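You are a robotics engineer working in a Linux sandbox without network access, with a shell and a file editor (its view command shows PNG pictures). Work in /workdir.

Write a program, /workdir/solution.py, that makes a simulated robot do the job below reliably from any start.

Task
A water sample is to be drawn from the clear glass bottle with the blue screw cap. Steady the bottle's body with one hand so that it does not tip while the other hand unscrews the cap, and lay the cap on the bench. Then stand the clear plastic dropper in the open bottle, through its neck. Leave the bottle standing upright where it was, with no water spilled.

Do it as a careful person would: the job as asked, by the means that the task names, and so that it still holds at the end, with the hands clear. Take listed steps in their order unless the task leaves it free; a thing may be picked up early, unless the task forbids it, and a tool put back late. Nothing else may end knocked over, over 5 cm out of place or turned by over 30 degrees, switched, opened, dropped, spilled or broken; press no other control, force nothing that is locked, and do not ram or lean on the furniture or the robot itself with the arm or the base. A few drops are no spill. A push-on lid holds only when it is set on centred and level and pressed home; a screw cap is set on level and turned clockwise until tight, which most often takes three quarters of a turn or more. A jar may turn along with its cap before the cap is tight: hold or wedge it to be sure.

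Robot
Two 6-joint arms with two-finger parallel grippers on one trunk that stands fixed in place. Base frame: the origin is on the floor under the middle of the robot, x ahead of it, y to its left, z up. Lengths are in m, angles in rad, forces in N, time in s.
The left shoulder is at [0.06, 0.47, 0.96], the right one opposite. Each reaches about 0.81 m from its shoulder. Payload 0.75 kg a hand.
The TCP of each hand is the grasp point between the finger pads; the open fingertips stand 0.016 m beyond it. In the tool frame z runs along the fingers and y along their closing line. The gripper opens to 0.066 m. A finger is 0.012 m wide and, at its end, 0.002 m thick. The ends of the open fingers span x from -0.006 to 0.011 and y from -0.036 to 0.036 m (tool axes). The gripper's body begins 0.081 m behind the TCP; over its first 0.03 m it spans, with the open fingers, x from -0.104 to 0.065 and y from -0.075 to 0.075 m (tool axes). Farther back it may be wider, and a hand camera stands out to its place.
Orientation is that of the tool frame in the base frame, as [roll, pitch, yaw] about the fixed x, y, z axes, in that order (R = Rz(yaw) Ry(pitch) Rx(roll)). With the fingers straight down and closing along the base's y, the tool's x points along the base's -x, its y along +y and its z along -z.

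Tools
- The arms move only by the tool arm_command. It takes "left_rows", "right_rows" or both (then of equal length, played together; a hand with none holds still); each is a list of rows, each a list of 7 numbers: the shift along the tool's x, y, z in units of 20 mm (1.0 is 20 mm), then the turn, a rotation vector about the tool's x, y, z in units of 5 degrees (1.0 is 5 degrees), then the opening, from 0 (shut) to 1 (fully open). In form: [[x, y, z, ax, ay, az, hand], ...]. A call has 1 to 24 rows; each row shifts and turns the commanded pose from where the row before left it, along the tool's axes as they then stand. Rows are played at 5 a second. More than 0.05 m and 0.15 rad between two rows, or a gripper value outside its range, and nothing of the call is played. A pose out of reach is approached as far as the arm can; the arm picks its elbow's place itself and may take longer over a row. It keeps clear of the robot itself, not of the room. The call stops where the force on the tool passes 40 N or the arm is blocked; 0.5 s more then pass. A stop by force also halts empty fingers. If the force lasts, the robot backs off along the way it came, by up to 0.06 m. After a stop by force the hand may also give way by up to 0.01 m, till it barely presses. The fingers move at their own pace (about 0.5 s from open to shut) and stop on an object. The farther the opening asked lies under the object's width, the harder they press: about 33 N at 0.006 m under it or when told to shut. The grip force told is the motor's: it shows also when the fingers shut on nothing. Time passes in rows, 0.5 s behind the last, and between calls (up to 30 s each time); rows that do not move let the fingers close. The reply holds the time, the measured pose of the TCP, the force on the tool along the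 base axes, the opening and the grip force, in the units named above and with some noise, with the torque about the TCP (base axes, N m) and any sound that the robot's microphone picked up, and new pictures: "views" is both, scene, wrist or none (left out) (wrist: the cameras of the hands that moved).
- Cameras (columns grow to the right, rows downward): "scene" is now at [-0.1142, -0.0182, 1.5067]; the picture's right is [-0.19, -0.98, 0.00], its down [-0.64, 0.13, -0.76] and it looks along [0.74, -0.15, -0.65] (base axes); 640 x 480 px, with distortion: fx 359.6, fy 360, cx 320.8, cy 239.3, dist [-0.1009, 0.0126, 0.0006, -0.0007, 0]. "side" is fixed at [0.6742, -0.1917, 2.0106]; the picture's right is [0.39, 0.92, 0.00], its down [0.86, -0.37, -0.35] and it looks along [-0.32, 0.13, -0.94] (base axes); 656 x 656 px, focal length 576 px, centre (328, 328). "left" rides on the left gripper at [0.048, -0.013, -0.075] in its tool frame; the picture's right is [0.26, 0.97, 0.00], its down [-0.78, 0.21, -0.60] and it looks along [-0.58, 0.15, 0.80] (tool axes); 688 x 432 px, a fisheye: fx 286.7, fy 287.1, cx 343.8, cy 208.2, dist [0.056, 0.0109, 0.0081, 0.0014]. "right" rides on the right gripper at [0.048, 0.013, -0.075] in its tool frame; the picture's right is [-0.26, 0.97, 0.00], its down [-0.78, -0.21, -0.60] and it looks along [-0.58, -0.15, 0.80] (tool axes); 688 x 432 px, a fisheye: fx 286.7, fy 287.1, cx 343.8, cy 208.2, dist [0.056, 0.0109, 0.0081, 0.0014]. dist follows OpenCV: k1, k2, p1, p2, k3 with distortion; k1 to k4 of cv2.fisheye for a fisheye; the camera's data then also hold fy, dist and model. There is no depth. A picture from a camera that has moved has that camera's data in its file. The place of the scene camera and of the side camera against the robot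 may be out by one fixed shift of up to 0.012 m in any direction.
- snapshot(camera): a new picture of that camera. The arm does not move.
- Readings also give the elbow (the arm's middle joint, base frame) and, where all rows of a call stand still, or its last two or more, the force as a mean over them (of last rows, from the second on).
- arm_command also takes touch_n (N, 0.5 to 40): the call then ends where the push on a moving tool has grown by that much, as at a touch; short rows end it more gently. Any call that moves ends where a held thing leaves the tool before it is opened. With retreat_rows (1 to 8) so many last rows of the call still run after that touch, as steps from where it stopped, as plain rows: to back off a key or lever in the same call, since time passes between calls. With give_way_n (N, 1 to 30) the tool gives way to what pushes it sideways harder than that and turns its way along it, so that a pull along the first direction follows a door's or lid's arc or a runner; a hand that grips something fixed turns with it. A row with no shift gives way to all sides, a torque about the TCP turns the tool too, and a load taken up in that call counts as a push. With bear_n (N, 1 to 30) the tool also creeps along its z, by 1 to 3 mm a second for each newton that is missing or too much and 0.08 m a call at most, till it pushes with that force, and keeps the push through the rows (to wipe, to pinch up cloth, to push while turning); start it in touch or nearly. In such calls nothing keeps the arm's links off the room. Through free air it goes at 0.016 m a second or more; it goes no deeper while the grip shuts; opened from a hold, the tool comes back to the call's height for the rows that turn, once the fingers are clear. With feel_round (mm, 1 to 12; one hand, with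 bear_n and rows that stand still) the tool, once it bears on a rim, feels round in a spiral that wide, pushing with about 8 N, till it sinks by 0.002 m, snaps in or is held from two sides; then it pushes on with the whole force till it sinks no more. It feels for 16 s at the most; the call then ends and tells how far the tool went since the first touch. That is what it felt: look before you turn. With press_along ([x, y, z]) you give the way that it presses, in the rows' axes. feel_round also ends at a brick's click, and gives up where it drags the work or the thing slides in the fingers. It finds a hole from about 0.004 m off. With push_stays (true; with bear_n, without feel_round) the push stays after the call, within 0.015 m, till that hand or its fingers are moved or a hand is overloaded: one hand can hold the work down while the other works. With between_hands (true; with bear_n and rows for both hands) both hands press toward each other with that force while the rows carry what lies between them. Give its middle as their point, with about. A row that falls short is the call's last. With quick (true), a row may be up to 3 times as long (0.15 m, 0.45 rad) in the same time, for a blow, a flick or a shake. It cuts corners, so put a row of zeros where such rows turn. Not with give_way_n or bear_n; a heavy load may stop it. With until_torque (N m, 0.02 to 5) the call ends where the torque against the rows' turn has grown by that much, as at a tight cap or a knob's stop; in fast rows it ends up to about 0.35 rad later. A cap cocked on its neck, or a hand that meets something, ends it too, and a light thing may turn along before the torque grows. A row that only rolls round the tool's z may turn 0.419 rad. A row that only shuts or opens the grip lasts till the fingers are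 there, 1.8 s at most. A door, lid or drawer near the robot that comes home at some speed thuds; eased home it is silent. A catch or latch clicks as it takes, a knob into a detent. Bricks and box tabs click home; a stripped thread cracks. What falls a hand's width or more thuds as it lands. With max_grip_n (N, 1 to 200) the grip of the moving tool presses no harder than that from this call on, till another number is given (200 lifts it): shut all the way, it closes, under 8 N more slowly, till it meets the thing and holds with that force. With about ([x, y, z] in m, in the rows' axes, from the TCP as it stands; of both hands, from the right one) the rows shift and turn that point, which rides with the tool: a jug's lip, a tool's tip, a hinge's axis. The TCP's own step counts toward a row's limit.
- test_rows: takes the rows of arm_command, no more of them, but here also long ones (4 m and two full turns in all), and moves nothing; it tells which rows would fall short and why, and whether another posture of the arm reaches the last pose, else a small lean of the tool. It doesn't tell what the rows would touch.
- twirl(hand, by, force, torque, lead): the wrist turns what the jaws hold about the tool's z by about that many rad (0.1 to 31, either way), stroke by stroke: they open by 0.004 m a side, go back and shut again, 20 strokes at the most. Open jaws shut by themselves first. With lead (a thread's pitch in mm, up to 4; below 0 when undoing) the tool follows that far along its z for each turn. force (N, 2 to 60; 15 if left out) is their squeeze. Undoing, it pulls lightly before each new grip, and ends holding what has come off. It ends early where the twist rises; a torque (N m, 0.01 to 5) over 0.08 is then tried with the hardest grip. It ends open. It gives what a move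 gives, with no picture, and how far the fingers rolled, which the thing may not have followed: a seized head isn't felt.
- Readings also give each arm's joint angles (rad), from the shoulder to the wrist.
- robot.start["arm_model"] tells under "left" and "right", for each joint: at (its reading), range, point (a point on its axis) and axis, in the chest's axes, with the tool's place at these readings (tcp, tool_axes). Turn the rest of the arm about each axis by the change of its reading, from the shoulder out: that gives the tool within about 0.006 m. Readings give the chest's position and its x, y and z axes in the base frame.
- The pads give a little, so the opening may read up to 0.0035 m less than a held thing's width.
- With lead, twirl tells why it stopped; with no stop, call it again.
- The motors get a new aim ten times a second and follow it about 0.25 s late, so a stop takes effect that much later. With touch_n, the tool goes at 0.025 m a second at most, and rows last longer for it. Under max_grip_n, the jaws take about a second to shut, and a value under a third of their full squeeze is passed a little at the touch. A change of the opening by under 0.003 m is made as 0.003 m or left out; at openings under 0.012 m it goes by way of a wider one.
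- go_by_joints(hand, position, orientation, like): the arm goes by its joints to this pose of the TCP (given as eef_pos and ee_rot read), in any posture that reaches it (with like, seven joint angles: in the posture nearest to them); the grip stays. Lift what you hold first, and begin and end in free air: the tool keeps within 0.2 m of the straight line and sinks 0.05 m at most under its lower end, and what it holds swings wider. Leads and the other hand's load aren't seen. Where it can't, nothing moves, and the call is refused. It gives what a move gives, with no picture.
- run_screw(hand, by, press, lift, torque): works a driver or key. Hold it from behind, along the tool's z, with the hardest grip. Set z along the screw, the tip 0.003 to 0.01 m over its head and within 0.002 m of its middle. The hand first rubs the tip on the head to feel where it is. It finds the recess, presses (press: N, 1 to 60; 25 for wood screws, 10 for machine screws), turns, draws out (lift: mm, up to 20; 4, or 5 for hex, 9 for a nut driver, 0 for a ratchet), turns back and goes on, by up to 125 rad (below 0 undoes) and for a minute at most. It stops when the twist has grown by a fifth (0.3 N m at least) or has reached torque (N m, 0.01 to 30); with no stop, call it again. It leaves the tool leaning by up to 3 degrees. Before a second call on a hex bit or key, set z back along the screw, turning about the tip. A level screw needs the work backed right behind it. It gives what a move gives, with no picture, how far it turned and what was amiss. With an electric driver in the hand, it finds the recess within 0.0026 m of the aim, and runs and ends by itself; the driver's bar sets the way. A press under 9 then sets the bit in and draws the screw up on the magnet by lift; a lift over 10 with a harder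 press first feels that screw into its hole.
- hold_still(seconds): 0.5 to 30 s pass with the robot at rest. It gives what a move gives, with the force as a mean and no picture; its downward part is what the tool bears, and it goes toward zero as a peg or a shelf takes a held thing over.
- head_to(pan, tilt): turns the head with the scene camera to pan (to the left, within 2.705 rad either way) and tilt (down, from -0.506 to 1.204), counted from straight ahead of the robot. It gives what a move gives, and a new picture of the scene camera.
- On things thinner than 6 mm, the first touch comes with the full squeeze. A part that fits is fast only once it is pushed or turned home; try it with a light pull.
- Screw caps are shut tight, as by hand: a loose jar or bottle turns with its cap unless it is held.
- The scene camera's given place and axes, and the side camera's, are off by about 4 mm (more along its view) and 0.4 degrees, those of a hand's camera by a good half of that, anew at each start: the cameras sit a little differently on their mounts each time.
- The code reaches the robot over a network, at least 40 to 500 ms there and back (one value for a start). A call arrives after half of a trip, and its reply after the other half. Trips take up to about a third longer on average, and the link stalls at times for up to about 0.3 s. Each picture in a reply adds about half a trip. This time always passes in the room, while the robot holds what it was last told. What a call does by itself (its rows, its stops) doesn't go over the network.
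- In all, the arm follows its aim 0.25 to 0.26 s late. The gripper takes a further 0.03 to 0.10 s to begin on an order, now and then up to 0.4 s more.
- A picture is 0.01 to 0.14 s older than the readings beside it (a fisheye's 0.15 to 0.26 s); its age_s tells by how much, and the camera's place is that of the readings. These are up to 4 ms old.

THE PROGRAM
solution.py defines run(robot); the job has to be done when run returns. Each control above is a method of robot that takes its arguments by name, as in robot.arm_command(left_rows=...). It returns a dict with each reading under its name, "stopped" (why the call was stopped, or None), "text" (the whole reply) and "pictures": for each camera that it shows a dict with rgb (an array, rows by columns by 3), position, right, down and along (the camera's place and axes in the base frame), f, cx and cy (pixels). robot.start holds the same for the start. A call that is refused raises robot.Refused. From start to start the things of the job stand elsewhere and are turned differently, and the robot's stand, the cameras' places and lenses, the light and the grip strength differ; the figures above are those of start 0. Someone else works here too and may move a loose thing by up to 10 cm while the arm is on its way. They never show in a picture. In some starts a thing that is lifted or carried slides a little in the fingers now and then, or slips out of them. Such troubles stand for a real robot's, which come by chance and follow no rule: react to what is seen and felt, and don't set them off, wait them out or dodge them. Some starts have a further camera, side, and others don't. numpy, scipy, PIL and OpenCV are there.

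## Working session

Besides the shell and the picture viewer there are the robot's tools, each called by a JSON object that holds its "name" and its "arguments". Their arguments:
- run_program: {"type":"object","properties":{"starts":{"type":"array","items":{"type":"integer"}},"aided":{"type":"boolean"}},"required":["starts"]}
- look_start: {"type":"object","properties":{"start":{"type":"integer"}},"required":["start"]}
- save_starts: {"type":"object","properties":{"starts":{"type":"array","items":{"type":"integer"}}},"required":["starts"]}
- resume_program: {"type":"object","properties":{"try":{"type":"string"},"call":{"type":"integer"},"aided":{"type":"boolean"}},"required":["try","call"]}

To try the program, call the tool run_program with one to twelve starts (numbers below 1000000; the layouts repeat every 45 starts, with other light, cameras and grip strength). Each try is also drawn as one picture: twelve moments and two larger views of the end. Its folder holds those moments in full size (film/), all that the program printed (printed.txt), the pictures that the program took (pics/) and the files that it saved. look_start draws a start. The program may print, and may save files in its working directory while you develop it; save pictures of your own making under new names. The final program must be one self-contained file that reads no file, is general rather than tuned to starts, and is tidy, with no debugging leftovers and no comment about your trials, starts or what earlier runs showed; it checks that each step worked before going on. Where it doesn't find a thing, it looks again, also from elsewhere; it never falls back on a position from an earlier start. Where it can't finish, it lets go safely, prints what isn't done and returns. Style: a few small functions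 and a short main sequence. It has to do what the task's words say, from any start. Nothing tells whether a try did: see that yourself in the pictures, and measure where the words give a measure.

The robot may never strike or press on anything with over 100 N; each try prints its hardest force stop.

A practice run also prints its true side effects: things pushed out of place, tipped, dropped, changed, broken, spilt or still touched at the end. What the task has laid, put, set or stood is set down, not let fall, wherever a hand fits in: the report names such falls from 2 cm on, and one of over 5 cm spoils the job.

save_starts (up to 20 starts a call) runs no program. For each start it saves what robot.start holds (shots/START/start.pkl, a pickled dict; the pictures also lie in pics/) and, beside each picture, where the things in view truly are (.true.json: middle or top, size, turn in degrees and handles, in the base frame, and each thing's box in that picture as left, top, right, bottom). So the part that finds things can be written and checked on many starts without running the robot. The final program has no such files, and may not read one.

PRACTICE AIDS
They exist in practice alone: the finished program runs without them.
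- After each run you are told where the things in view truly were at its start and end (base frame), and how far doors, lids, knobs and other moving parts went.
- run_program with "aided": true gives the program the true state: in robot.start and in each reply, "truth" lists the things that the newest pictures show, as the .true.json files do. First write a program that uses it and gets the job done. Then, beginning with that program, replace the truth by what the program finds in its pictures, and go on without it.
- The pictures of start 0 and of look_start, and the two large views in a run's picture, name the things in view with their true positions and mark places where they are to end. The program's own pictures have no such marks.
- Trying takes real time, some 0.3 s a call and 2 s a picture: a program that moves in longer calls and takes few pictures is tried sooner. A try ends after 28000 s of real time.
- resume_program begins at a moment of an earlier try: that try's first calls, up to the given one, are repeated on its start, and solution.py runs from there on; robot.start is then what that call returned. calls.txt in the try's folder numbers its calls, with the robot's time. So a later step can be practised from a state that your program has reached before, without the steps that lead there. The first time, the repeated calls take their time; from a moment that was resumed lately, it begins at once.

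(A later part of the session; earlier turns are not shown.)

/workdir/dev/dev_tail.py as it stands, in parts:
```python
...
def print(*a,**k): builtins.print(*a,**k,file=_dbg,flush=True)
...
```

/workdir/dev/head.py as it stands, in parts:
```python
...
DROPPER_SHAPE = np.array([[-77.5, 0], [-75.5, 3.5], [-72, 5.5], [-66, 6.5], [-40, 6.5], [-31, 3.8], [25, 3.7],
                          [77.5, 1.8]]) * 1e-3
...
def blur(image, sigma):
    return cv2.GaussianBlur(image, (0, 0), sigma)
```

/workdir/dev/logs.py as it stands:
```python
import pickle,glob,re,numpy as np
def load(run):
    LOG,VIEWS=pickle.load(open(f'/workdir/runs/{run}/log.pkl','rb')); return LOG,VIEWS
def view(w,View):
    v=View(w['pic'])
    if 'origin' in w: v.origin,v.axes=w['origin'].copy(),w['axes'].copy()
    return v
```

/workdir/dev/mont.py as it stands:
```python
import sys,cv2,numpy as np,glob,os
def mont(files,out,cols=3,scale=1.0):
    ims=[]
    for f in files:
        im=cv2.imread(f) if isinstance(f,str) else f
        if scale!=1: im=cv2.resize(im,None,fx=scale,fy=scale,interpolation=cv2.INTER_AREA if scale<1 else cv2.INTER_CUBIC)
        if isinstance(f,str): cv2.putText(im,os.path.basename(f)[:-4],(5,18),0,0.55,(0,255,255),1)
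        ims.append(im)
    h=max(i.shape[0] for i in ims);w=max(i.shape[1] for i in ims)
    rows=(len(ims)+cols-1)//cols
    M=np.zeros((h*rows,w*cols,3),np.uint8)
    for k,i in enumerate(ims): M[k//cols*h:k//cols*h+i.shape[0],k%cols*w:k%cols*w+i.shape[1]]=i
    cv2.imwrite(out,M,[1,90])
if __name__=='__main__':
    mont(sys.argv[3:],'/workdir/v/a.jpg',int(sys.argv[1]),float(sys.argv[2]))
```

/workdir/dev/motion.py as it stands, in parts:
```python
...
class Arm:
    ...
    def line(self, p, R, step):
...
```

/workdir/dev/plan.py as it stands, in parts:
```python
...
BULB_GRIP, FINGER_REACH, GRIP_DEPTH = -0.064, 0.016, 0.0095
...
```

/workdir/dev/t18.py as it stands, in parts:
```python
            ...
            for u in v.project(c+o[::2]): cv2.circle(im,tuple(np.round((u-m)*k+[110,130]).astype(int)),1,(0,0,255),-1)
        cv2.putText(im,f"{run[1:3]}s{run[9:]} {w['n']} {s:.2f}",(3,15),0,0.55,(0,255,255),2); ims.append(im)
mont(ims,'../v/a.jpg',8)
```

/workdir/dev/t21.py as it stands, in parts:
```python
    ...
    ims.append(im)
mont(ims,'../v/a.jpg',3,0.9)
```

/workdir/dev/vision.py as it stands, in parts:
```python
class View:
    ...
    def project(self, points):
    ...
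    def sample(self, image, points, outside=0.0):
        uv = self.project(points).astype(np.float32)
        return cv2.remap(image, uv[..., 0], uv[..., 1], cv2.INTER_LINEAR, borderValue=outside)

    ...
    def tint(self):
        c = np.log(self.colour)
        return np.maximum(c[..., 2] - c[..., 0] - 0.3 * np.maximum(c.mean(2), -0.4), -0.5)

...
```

View /workdir/v/a.jpg

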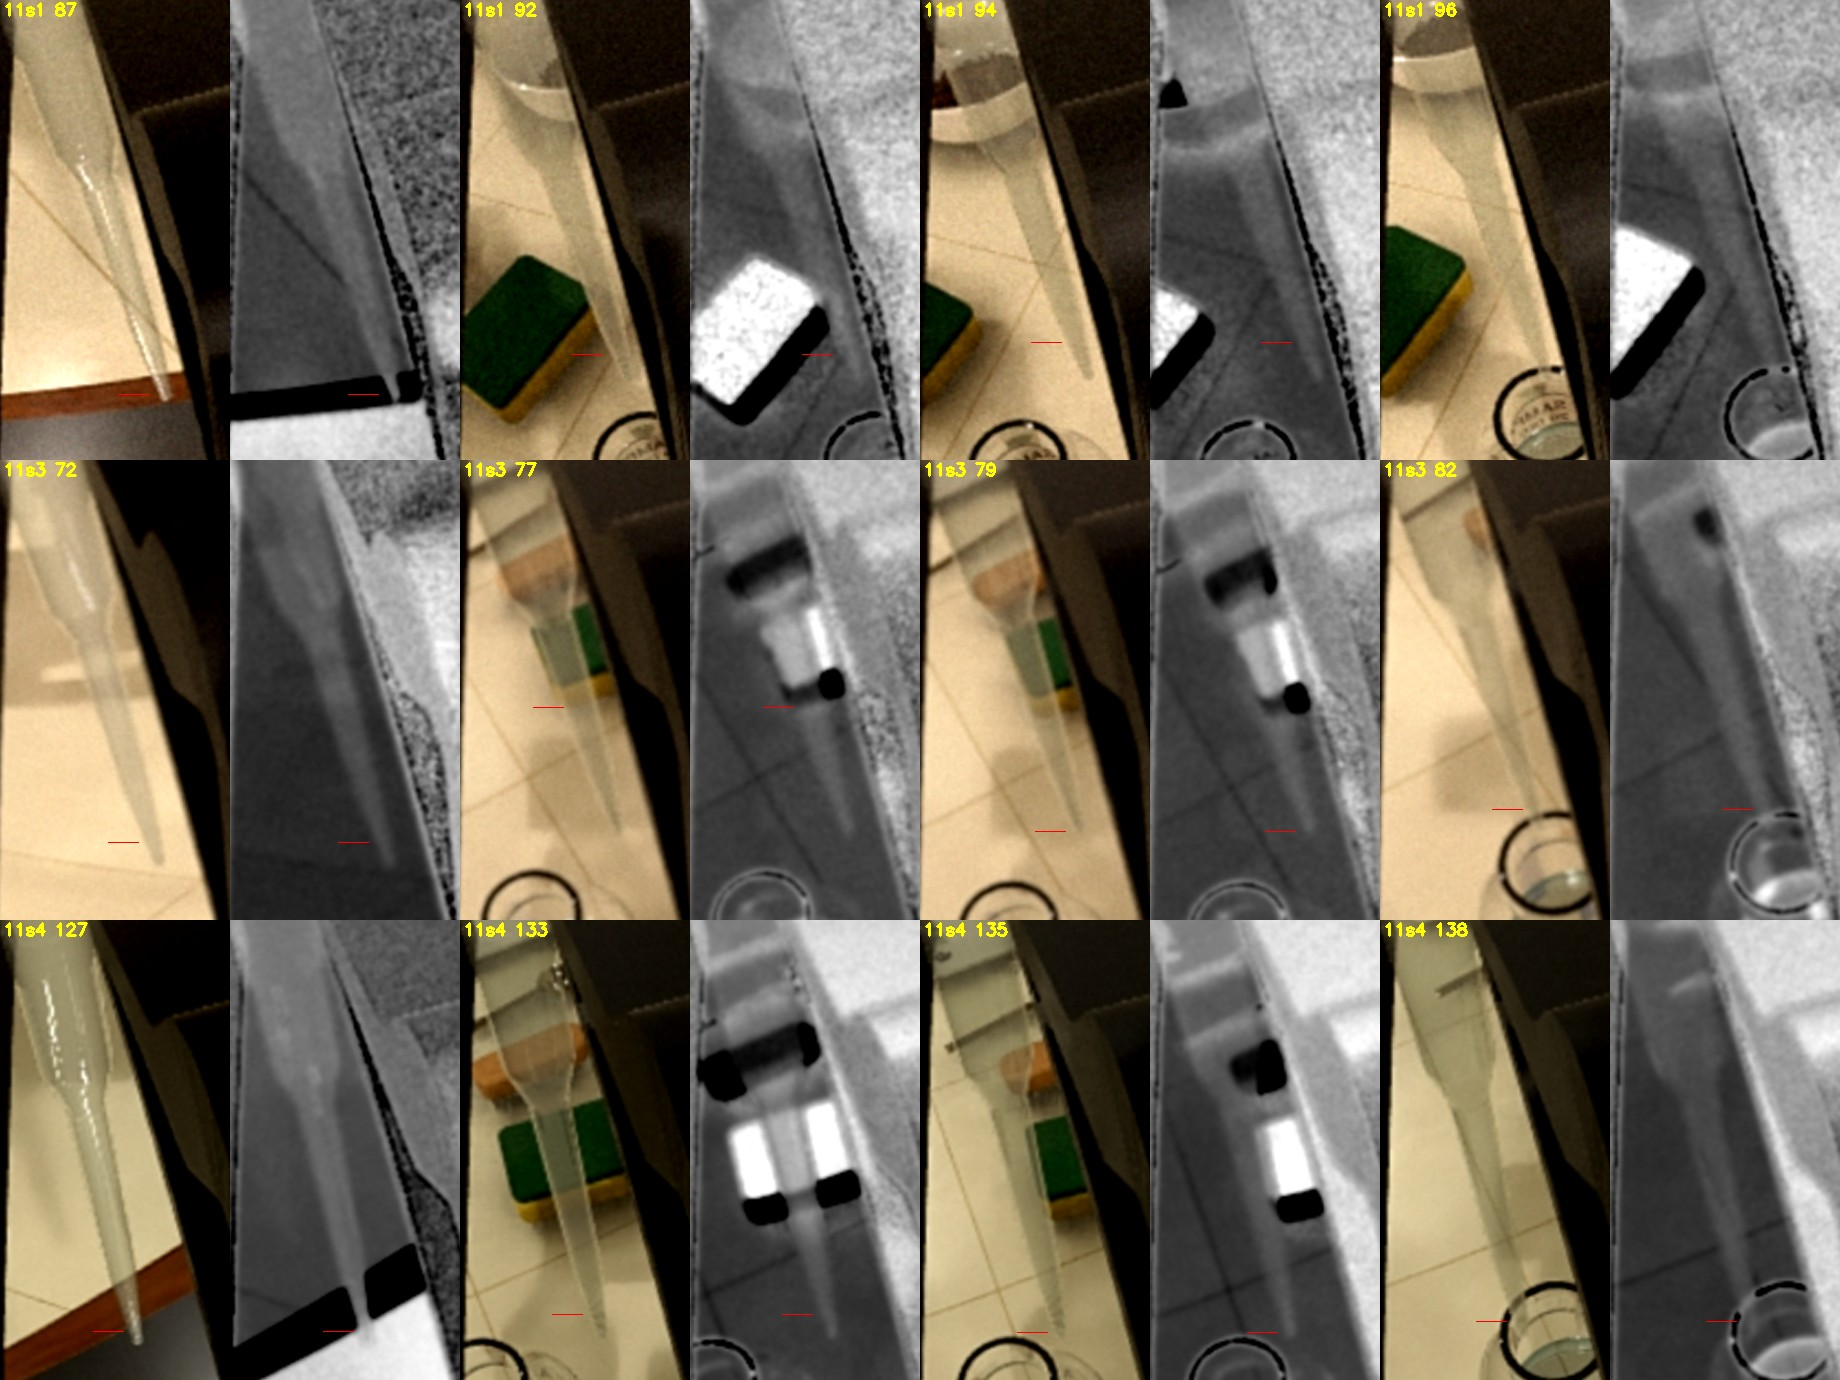

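```bash
cd /workdir/dev; cat > tip.py <<'E'
SWAYS = np.array(list(product(np.radians(np.arange(-25, 25.1, 1)), np.radians(np.arange(-4, 4.1, 0.5)), np.arange(-2, 2.1) * 1e-3)))

def held_dropper(view, grip, R, lean, dbg=None):
    """For each way that the dropper may sit in the fingers, how much of it shows in the picture."""
    s = np.arange(-0.045, 0.078, 0.001)
    radius = np.interp(s, *DROPPER_SHAPE.T)[:, None]
    swing, yaw, aside = SWAYS.T
    axes = np.stack([-np.cos(lean + swing), yaw, np.sin(lean + swing)], 1) @ R.T
    lines = grip + aside[:, None, None] * R[:, 1] + (s[:, None] - BULB_GRIP) * axes[:, None]
    across = np.cross(axes, grip - view.origin)[:, None]
    across /= np.linalg.norm(across, axis=2, keepdims=True)
    image = blur(np.dstack([view.tint() / 0.04, np.log(view.grey + 10) / 0.25]), 0.8)
    free = 1 - cv2.dilate(view.black, np.ones((5, 5)))
    score = 0
    for side in (across, -across):
        inner, outer = lines + side * (radius - 0.0012), lines + side * (radius + 0.0016)
        step = (view.sample(image, inner) - view.sample(image, outer)).clip(-1, 1).max(2)
        score = score + (step - 0.35) * view.sample(free, outer) * view.sample(free, inner)
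    length = np.linalg.norm(np.gradient(view.project(lines), axis=1), axis=2)
    score = (score * length).sum(1)
    if dbg is not None: dbg['lines'] = lines
    return score
E
cat > t23.py <<'E'
exec(''.join(open(f).read() for f in 'head.py vision.py motion.py plan.py tip.py'.split()))
from logs import *
from mont import mont
import sys,re,time
ims=[]
for run in sys.argv[1:]:
    LOG,VIEWS=load(run)
    for w in VIEWS:
        if not 0.008<w.get('width',1)<0.014: continue
        d=w['truth'].get('dropper') or w['known']['dropper']
        if d['tilt']>30 and d['centre'][2]<1.1: continue
        v=view(w,View); p,R=w['pose']; G=p+R@[0,0,GRIP_DEPTH]
        y,t=np.radians([d['yaw'],d['tilt']]); ax=np.array([np.cos(y)*abs(np.cos(t)),np.sin(y)*abs(np.cos(t)),-np.sin(t)])@R
        lean=np.round(np.arctan2(ax[2],-ax[0])/0.175)*0.175
        if ax[0]>0: continue
        dbg={}; t0=time.time(); sc=held_dropper(v,G,R,lean,dbg); b=sc.argmax(); sw,yaw,aside=SWAYS[b]; line=dbg['lines'][b]
        print(run,w['n'],'true pivot %.1f yaw %.1f | found %.1f yaw %.1f aside %.0f score %.0f'%(np.degrees(np.arctan2(ax[2],-ax[0])),np.degrees(ax[1]),np.degrees(lean+sw),np.degrees(yaw),aside*1e3,sc[b]),' '.join('%d'%(x-sc[b]) for x in sc.reshape(51,-1).max(1)[1::3]),'t %.1f'%(time.time()-t0))
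        m=v.project(p+R@[-0.05,0,0.01]); k=2.2
        M=np.array([[k,0,110-k*m[0]],[0,k,230-k*m[1]]])
        t=np.clip((blur(v.tint(),0.8)+0.1)*600,0,255).astype(np.uint8); pair=[]
        for src in (np.clip((v.rgb[:,:,::-1]-40)*1.4,0,255).astype(np.uint8),cv2.cvtColor(t,cv2.COLOR_GRAY2BGR))[:NP if 'NP' in globals() else 1]:
            im=cv2.warpAffine(src,M,(230,460),flags=cv2.INTER_CUBIC)
            u=(v.project(line[-1])-m)*k+[110,230]; cv2.line(im,(int(u[0])-45,int(u[1])),(int(u[0])-15,int(u[1])),(0,0,255))
            pair.append(im)
        cv2.putText(pair[0],f"{run[1:3]}s{run[9:]} {w['n']}",(3,15),0,0.55,(0,255,255),2)
        ims.append(np.hstack(pair))
mont(ims,'../v/a.jpg',8)
E
python3 t23.py 011_start1 011_start3 011_start4 009_start1
```

```text
011_start1 87 true pivot -0.6 yaw -0.2 | found 3.0 yaw 0.0 aside 0 score 150 -69 -65 -59 -48 -47 -36 -33 -21 -6 0 -8 -27 -43 -56 -73 -94 -107 t 0.7
011_start1 92 true pivot 0.4 yaw 4.2 | found 6.0 yaw -0.5 aside 2 score 126 -41 -39 -26 -28 -27 -26 -24 -18 -19 -12 0 -14 -24 -39 -55 -63 -70 t 0.6
011_start1 94 true pivot 1.6 yaw 0.5 | found 4.0 yaw 0.0 aside 2 score 117 -53 -53 -51 -41 -24 -24 -14 -12 -11 -10 -8 -12 -22 -31 -43 -63 -74 t 0.6
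011_start1 96 true pivot 1.8 yaw -0.1 | found 5.0 yaw -0.5 aside 2 score 114 -56 -56 -54 -35 -33 -24 -10 -9 -7 -3 0 -15 -17 -23 -37 -55 -67 t 0.6
011_start3 72 true pivot 3.5 yaw -0.2 | found 2.0 yaw 0.0 aside -1 score 174 -50 -41 -29 -27 -26 -49 -60 -34 -12 -2 -9 -23 -41 -58 -80 -98 -115 t 0.7
011_start3 77 true pivot 2.9 yaw -0.1 | found 6.0 yaw -1.0 aside 2 score 122 -68 -67 -58 -62 -60 -67 -39 -44 -37 -29 0 0 -9 -24 -34 -44 -51 t 0.6
011_start3 79 true pivot 2.9 yaw 0.0 | found 6.0 yaw 0.0 aside 0 score 127 -40 -44 -53 -55 -51 -39 -38 -25 -30 -13 0 -14 -37 -49 -50 -41 -40 t 0.6
011_start3 82 true pivot 3.4 yaw 0.9 | found 7.0 yaw 0.0 aside 0 score 132 -78 -65 -52 -50 -45 -35 -32 -34 -34 -25 -6 -3 -10 -24 -42 -53 -66 t 0.6
011_start4 127 true pivot 1.5 yaw -3.1 | found -1.0 yaw -3.0 aside 0 score 180 -144 -135 -117 -98 -81 -55 -33 -7 -1 -11 -26 -49 -65 -81 -97 -114 -133 t 0.6
011_start4 133 true pivot -2.4 yaw -2.6 | found 1.0 yaw -2.0 aside -1 score 168 -85 -86 -80 -73 -72 -58 -45 -21 0 -8 -22 -33 -55 -72 -92 -106 -125 t 0.6
011_start4 135 true pivot -1.5 yaw -2.0 | found 0.0 yaw -3.0 aside 1 score 165 -53 -42 -40 -35 -38 -32 -24 -16 0 -5 -24 -44 -60 -72 -91 -110 -119 t 0.6
011_start4 138 true pivot -2.0 yaw -2.5 | found 3.0 yaw -3.5 aside 1 score 133 -77 -69 -56 -58 -67 -55 -37 -18 -1 0 -12 -30 -53 -77 -96 -99 -98 t 0.6
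009_start1 74 true pivot 3.8 yaw -1.8 | found 6.0 yaw -0.5 aside -1 score 132 -69 -62 -53 -51 -38 -35 -28 -25 -28 -15 0 -5 -16 -34 -52 -69 -85 t 0.6
009_start1 80 true pivot 2.0 yaw 3.0 | found -5.0 yaw 4.0 aside 0 score 151 -96 -77 -64 -61 -43 -36 -4 -2 -13 -21 -40 -53 -63 -65 -78 -93 -99 t 0.6
009_start1 84 true pivot 3.8 yaw -0.6 | found 6.0 yaw 0.0 aside 0 score 138 -17 -28 -24 -30 -19 -20 -19 -23 -28 -12 0 -7 -21 -49 -66 -79 -83 t 0.6
009_start1 87 true pivot 4.5 yaw -0.5 | found -11.0 yaw 4.0 aside 0 score 144 -42 -38 -33 -34 -12 -7 -13 -16 -26 -22 -6 -12 -25 -49 -63 -75 -89 t 0.6
009_start1 89 true pivot 4.1 yaw -0.9 | found 8.0 yaw -0.5 aside 0 score 131 -62 -57 -56 -42 -31 -30 -22 -19 -20 -14 -2 -1 -14 -37 -45 -60 -78 t 0.6
009_start1 91 true pivot 4.4 yaw -0.8 | found 7.0 yaw 0.0 aside 0 score 130 -44 -36 -35 -27 -31 -16 -20 -19 -18 -13 0 -5 -19 -42 -54 -60 -74 t 0.6
009_start1 93 true pivot 4.3 yaw -0.5 | found 6.0 yaw 0.5 aside -1 score 133 -34 -37 -43 -35 -39 -16 -16 -25 -23 -19 0 -3 -19 -37 -51 -62 -73 t 0.6
```

View /workdir/v/a.jpg

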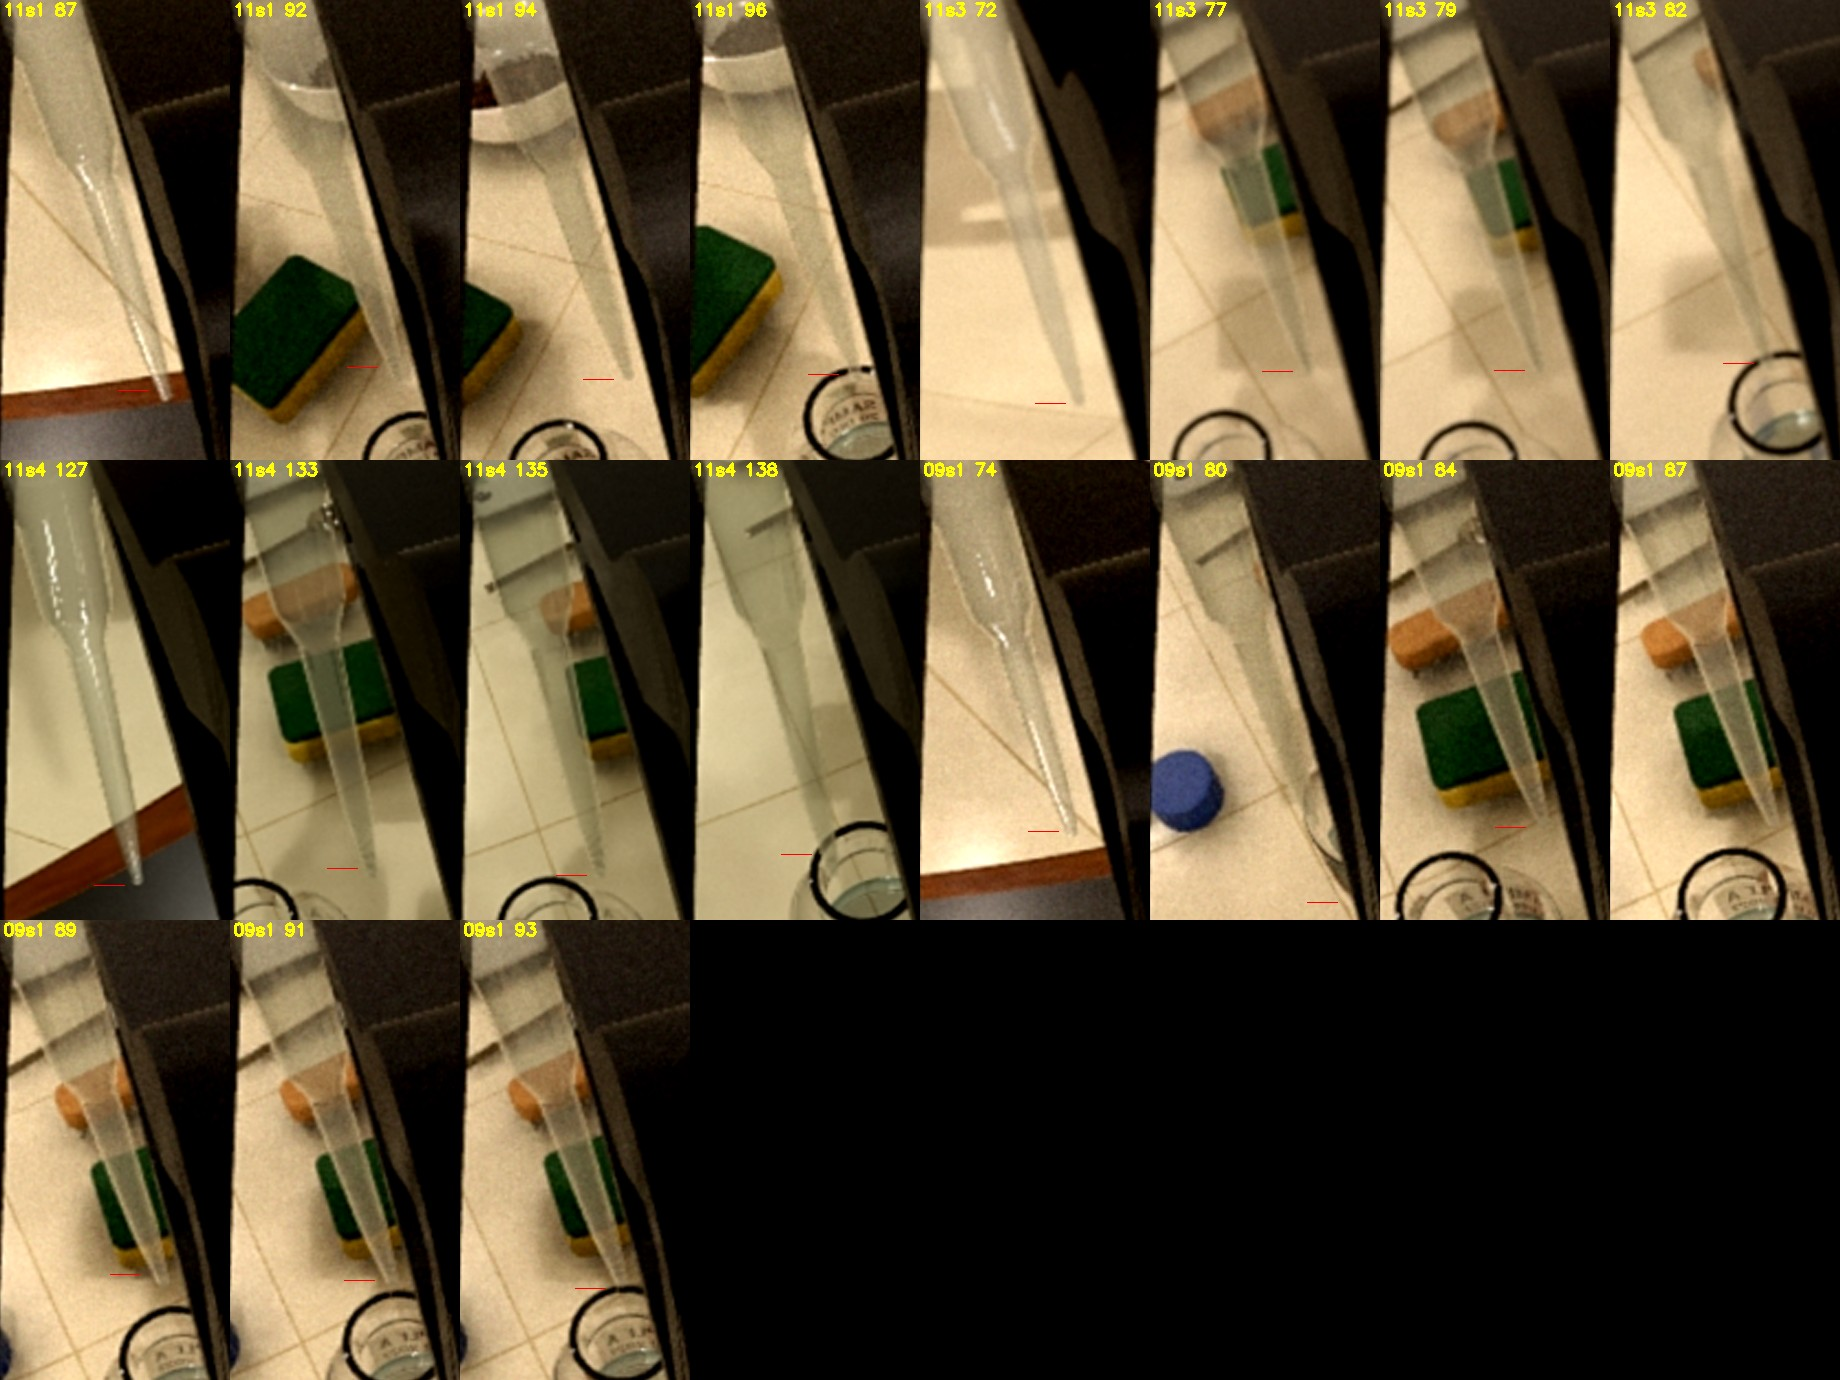

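```bash
cd /workdir/dev; python3 - <<'E'
s=open('tip.py').read()
a=s.index("    score = 0\n"); b=s.index("    length =")
s=s[:a]+'''    steps = []
    for side in (across, -across):
        inner, outer = lines + side * (radius - 0.0012), lines + side * (radius + 0.0016)
        step = (view.sample(image, inner) - view.sample(image, outer)).clip(-1, 1).max(2)
        steps.append(np.where(view.sample(free, outer) * view.sample(free, inner), cv2.blur(step, (9, 1)), np.nan))
    score = np.nan_to_num(np.fmin(*steps) - TH)
'''+s[b:]
s=s.replace("0.078, 0.001","0.074, 0.001")
open('tip.py','w').write("TH=0.25\n"+s)
E
python3 t23.py 011_start1 011_start3 011_start4 009_start1
```

```text
011_start1 87 true pivot -0.6 yaw -0.2 | found -1.0 yaw 1.0 aside 1 score 96 -24 -22 -17 -11 -9 -5 -2 0 -1 -10 -15 -25 -32 -39 -49 -61 -68 t 0.6
011_start1 92 true pivot 0.4 yaw 4.2 | found 4.0 yaw 1.0 aside 1 score 87 -40 -33 -26 -25 -25 -19 -14 -11 -5 -2 -7 -19 -31 -42 -47 -55 -61 t 0.6
011_start1 94 true pivot 1.6 yaw 0.5 | found 2.0 yaw 1.5 aside 1 score 82 -57 -55 -46 -23 -16 -14 -9 -6 -1 -2 -16 -25 -29 -33 -39 -50 -60 t 0.5
011_start1 96 true pivot 1.8 yaw -0.1 | found 1.0 yaw 1.5 aside 1 score 86 -73 -63 -40 -32 -19 -17 -6 -4 -1 -3 -17 -24 -30 -33 -42 -48 -61 t 0.5
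011_start3 72 true pivot 3.5 yaw -0.2 | found 2.0 yaw 0.0 aside -1 score 97 -21 -17 -11 -8 -21 -26 -31 -17 -6 -1 -4 -12 -23 -33 -44 -55 -65 t 0.6
011_start3 77 true pivot 2.9 yaw -0.1 | found -11.0 yaw 3.0 aside 2 score 63 -43 -16 -1 -2 0 -1 -4 -8 -22 -21 -7 -4 -8 -17 -24 -27 -30 t 0.6
011_start3 79 true pivot 2.9 yaw 0.0 | found -7.0 yaw 4.0 aside 0 score 62 -37 -39 -27 -16 -9 -9 -1 -9 -11 -4 0 -11 -27 -35 -33 -24 -18 t 0.7
011_start3 82 true pivot 3.4 yaw 0.9 | found -9.0 yaw 4.0 aside 1 score 83 -34 -20 -13 -10 -7 0 -7 -11 -28 -28 -17 -16 -18 -25 -33 -41 -47 t 0.8
011_start4 127 true pivot 1.5 yaw -3.1 | found -1.0 yaw -3.5 aside 0 score 104 -102 -96 -89 -72 -56 -36 -18 -1 -1 -7 -18 -29 -42 -48 -61 -71 -81 t 0.7
011_start4 133 true pivot -2.4 yaw -2.6 | found 1.0 yaw -2.0 aside -1 score 93 -60 -56 -51 -47 -42 -37 -24 -7 0 -3 -12 -17 -35 -45 -57 -66 -74 t 0.6
011_start4 135 true pivot -1.5 yaw -2.0 | found -1.0 yaw -3.0 aside 1 score 90 -48 -45 -46 -38 -33 -24 -15 -7 -1 -2 -13 -27 -36 -43 -54 -68 -80 t 0.6
011_start4 138 true pivot -2.0 yaw -2.5 | found 3.0 yaw -3.5 aside 1 score 71 -67 -65 -58 -54 -46 -38 -22 -17 -3 0 -6 -17 -27 -40 -54 -57 -59 t 0.6
009_start1 74 true pivot 3.8 yaw -1.8 | found -2.0 yaw 1.5 aside 0 score 86 -27 -26 -19 -18 -13 -7 -3 -1 -7 -17 -8 -12 -18 -29 -38 -46 -54 t 0.6
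009_start1 80 true pivot 2.0 yaw 3.0 | found -5.0 yaw 4.0 aside 0 score 102 -112 -97 -74 -66 -52 -43 -7 0 -5 -16 -37 -50 -54 -55 -64 -72 -81 t 0.6
009_start1 84 true pivot 3.8 yaw -0.6 | found 4.0 yaw 1.0 aside 1 score 82 -13 -17 -17 -19 -16 -12 -7 -5 -3 -1 0 -12 -22 -36 -47 -52 -61 t 0.6
009_start1 87 true pivot 4.5 yaw -0.5 | found -11.0 yaw 4.0 aside 0 score 90 -44 -38 -24 -23 -9 -1 -2 -1 -8 -8 -9 -16 -25 -40 -50 -59 -63 t 0.6
009_start1 89 true pivot 4.1 yaw -0.9 | found 5.0 yaw 1.5 aside 0 score 88 -63 -57 -45 -37 -27 -26 -19 -7 -5 -2 -4 -11 -22 -37 -43 -54 -61 t 0.6
009_start1 91 true pivot 4.4 yaw -0.8 | found 5.0 yaw 1.5 aside 0 score 87 -47 -38 -22 -23 -15 -18 -12 -8 -2 -1 -2 -10 -22 -41 -46 -51 -58 t 0.6
009_start1 93 true pivot 4.3 yaw -0.5 | found 3.0 yaw 2.0 aside 0 score 85 -35 -35 -29 -27 -23 -12 -9 -9 0 0 -1 -10 -18 -35 -45 -51 -55 t 0.6
```

```bash
cd /workdir/dev; cat > t24.py <<'E'
exec(''.join(open(f).read() for f in 'head.py vision.py motion.py plan.py'.split()))
from logs import *
from mont import mont
ims=[]
for run,n in (('011_start3',77),('009_start1',87),('011_start1',94)):
    LOG,VIEWS=load(run); w=[w for w in VIEWS if w['n']==n][0]; v=view(w,View)
    p,R=w['pose']; m=v.project(p+R@[-0.1,0,0.01]).astype(int); sl=np.s_[m[1]-60:m[1]+60,m[0]-35:m[0]+45]
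    rgb=np.clip(v.colour[sl][:,:,::-1]*200,0,255).astype(np.uint8)
    t=cv2.cvtColor(np.clip((v.tint()[sl]+0.1)*800,0,255).astype(np.uint8),cv2.COLOR_GRAY2BGR)
    mk=rgb.copy(); mk[blur(v.colour,1).max(2)[sl]<0.55]=(0,160,0); mk[v.black[sl]>0]=(0,0,255)
    ims+=[cv2.resize(i,None,fx=5,fy=5,interpolation=cv2.INTER_NEAREST) for i in (rgb,t,mk)]
mont(ims,'../v/a.jpg',5,0.9)
E
python3 t24.py
```

```text
(no output)
```

View /workdir/v/a.jpg

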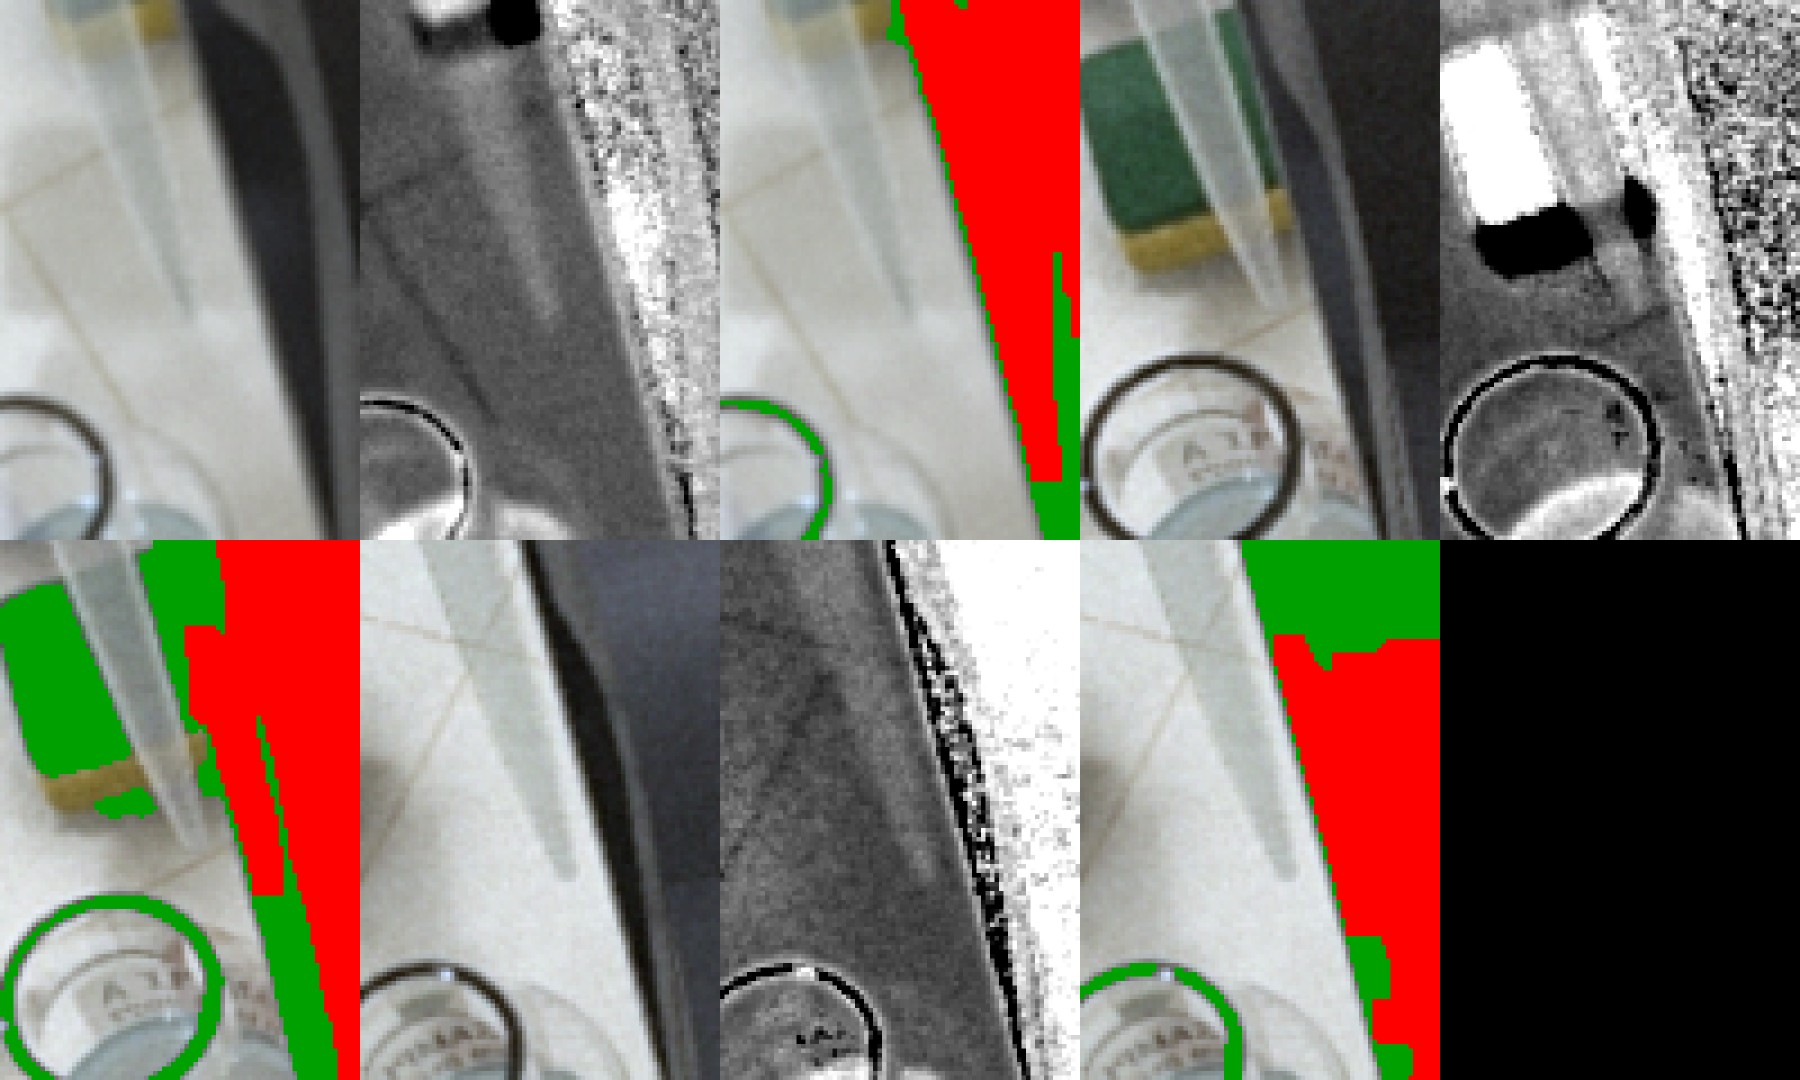

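```bash
cd /workdir/dev; python3 - <<'E'
s=open('tip.py').read()
a=s.index("    image = blur"); b=s.index("    length =")
s=s[:a]+'''    tint = blur(view.tint(), 0.8)
    light = cv2.erode((blur(view.colour, 1).max(2) > 0.55).astype(np.uint8), np.ones((ER, ER)))
    score = 0
    for side in (across, -across):
        inner, outer = lines + side * (radius - 0.0014), lines + side * (radius + 0.0018)
        step = (view.sample(tint, inner) - view.sample(tint, outer)) / 0.04
        score = score + (step.clip(-1, 1) - TH) * view.sample(light, outer) * view.sample(light, inner)
'''+s[b:]
open('tip.py','w').write("ER=5\n"+s)
E
python3 t23.py 011_start1 011_start3 011_start4 009_start1
```

```text
011_start1 87 true pivot -0.6 yaw -0.2 | found 5.0 yaw -0.5 aside 0 score 163 -87 -83 -81 -77 -76 -75 -66 -45 -23 -2 -3 -18 -34 -45 -66 -88 -114 t 0.7
011_start1 92 true pivot 0.4 yaw 4.2 | found 12.0 yaw -0.5 aside 0 score 97 -70 -68 -65 -62 -54 -48 -44 -41 -39 -27 -6 -6 0 -6 -15 -22 -37 t 0.6
011_start1 94 true pivot 1.6 yaw 0.5 | found 9.0 yaw 0.0 aside 0 score 114 -99 -97 -101 -77 -49 -37 -36 -34 -31 -28 -9 0 -2 -15 -25 -44 -64 t 0.6
011_start1 96 true pivot 1.8 yaw -0.1 | found 11.0 yaw -0.5 aside 0 score 121 -115 -108 -81 -72 -69 -60 -55 -50 -43 -41 -16 -7 -9 -10 -27 -46 -71 t 0.6
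011_start3 72 true pivot 3.5 yaw -0.2 | found 1.0 yaw 0.0 aside -1 score 194 -146 -136 -122 -104 -88 -76 -53 -32 -10 -5 -15 -29 -44 -60 -83 -105 -122 t 0.6
011_start3 77 true pivot 2.9 yaw -0.1 | found 6.0 yaw -1.0 aside 2 score 96 -58 -66 -46 -39 -36 -35 -41 -43 -33 -13 0 -3 -9 -24 -35 -43 -48 t 0.5
011_start3 79 true pivot 2.9 yaw 0.0 | found 6.0 yaw 0.0 aside 0 score 104 -39 -42 -44 -42 -46 -43 -43 -36 -22 -5 0 -5 -27 -52 -69 -68 -60 t 0.6
011_start3 82 true pivot 3.4 yaw 0.9 | found 8.0 yaw 0.0 aside 0 score 151 -138 -130 -121 -113 -102 -79 -56 -45 -45 -27 -8 -2 -11 -27 -42 -57 -77 t 0.6
011_start4 127 true pivot 1.5 yaw -3.1 | found 5.0 yaw -3.0 aside -1 score 168 -83 -77 -63 -53 -39 -27 -18 -11 -5 -1 -4 -10 -31 -49 -70 -91 -110 t 0.6
011_start4 133 true pivot -2.4 yaw -2.6 | found 0.0 yaw -2.0 aside -1 score 112 -117 -111 -105 -92 -76 -53 -32 -10 0 -11 -26 -40 -52 -61 -66 -69 -73 t 0.6
011_start4 135 true pivot -1.5 yaw -2.0 | found 0.0 yaw -2.0 aside -1 score 132 -34 -35 -34 -34 -40 -43 -34 -16 0 -2 -14 -29 -42 -53 -77 -97 -111 t 0.6
011_start4 138 true pivot -2.0 yaw -2.5 | found 3.0 yaw -3.5 aside 1 score 155 -99 -95 -82 -80 -77 -59 -41 -23 -4 0 -6 -23 -46 -77 -101 -113 -125 t 0.6
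009_start1 74 true pivot 3.8 yaw -1.8 | found 5.0 yaw -0.5 aside -1 score 158 -80 -81 -76 -75 -73 -70 -70 -55 -25 -7 -1 -8 -19 -40 -56 -79 -96 t 0.5
009_start1 80 true pivot 2.0 yaw 3.0 | found 7.0 yaw 0.5 aside -1 score 119 -112 -91 -64 -48 -41 -25 -19 -14 -18 -27 -2 -10 -16 -19 -35 -52 -70 t 0.6
009_start1 84 true pivot 3.8 yaw -0.6 | found 6.0 yaw 0.5 aside -1 score 36 -41 -46 -46 -42 -30 -17 -15 -14 -12 -7 0 -4 -4 -9 -6 -7 -7 t 0.6
009_start1 87 true pivot 4.5 yaw -0.5 | found -6.0 yaw 4.0 aside 2 score 52 -49 -40 -41 -20 -20 -21 0 -2 -13 -12 -7 -11 -9 -10 -7 -5 -4 t 0.5
009_start1 89 true pivot 4.1 yaw -0.9 | found 18.0 yaw -2.5 aside 0 score 67 -74 -66 -46 -34 -37 -21 -14 -13 -12 -13 -4 -2 -3 -2 0 -4 -10 t 0.6
009_start1 91 true pivot 4.4 yaw -0.8 | found 6.0 yaw 0.5 aside -1 score 59 -60 -41 -27 -22 -20 -18 -8 -9 -8 -10 0 -2 -6 -10 -8 -11 -8 t 0.6
009_start1 93 true pivot 4.3 yaw -0.5 | found 25.0 yaw -3.0 aside 0 score 56 -46 -41 -34 -29 -26 -24 -14 -8 -10 -13 -5 -9 -11 -11 -8 -6 -2 t 0.6
```

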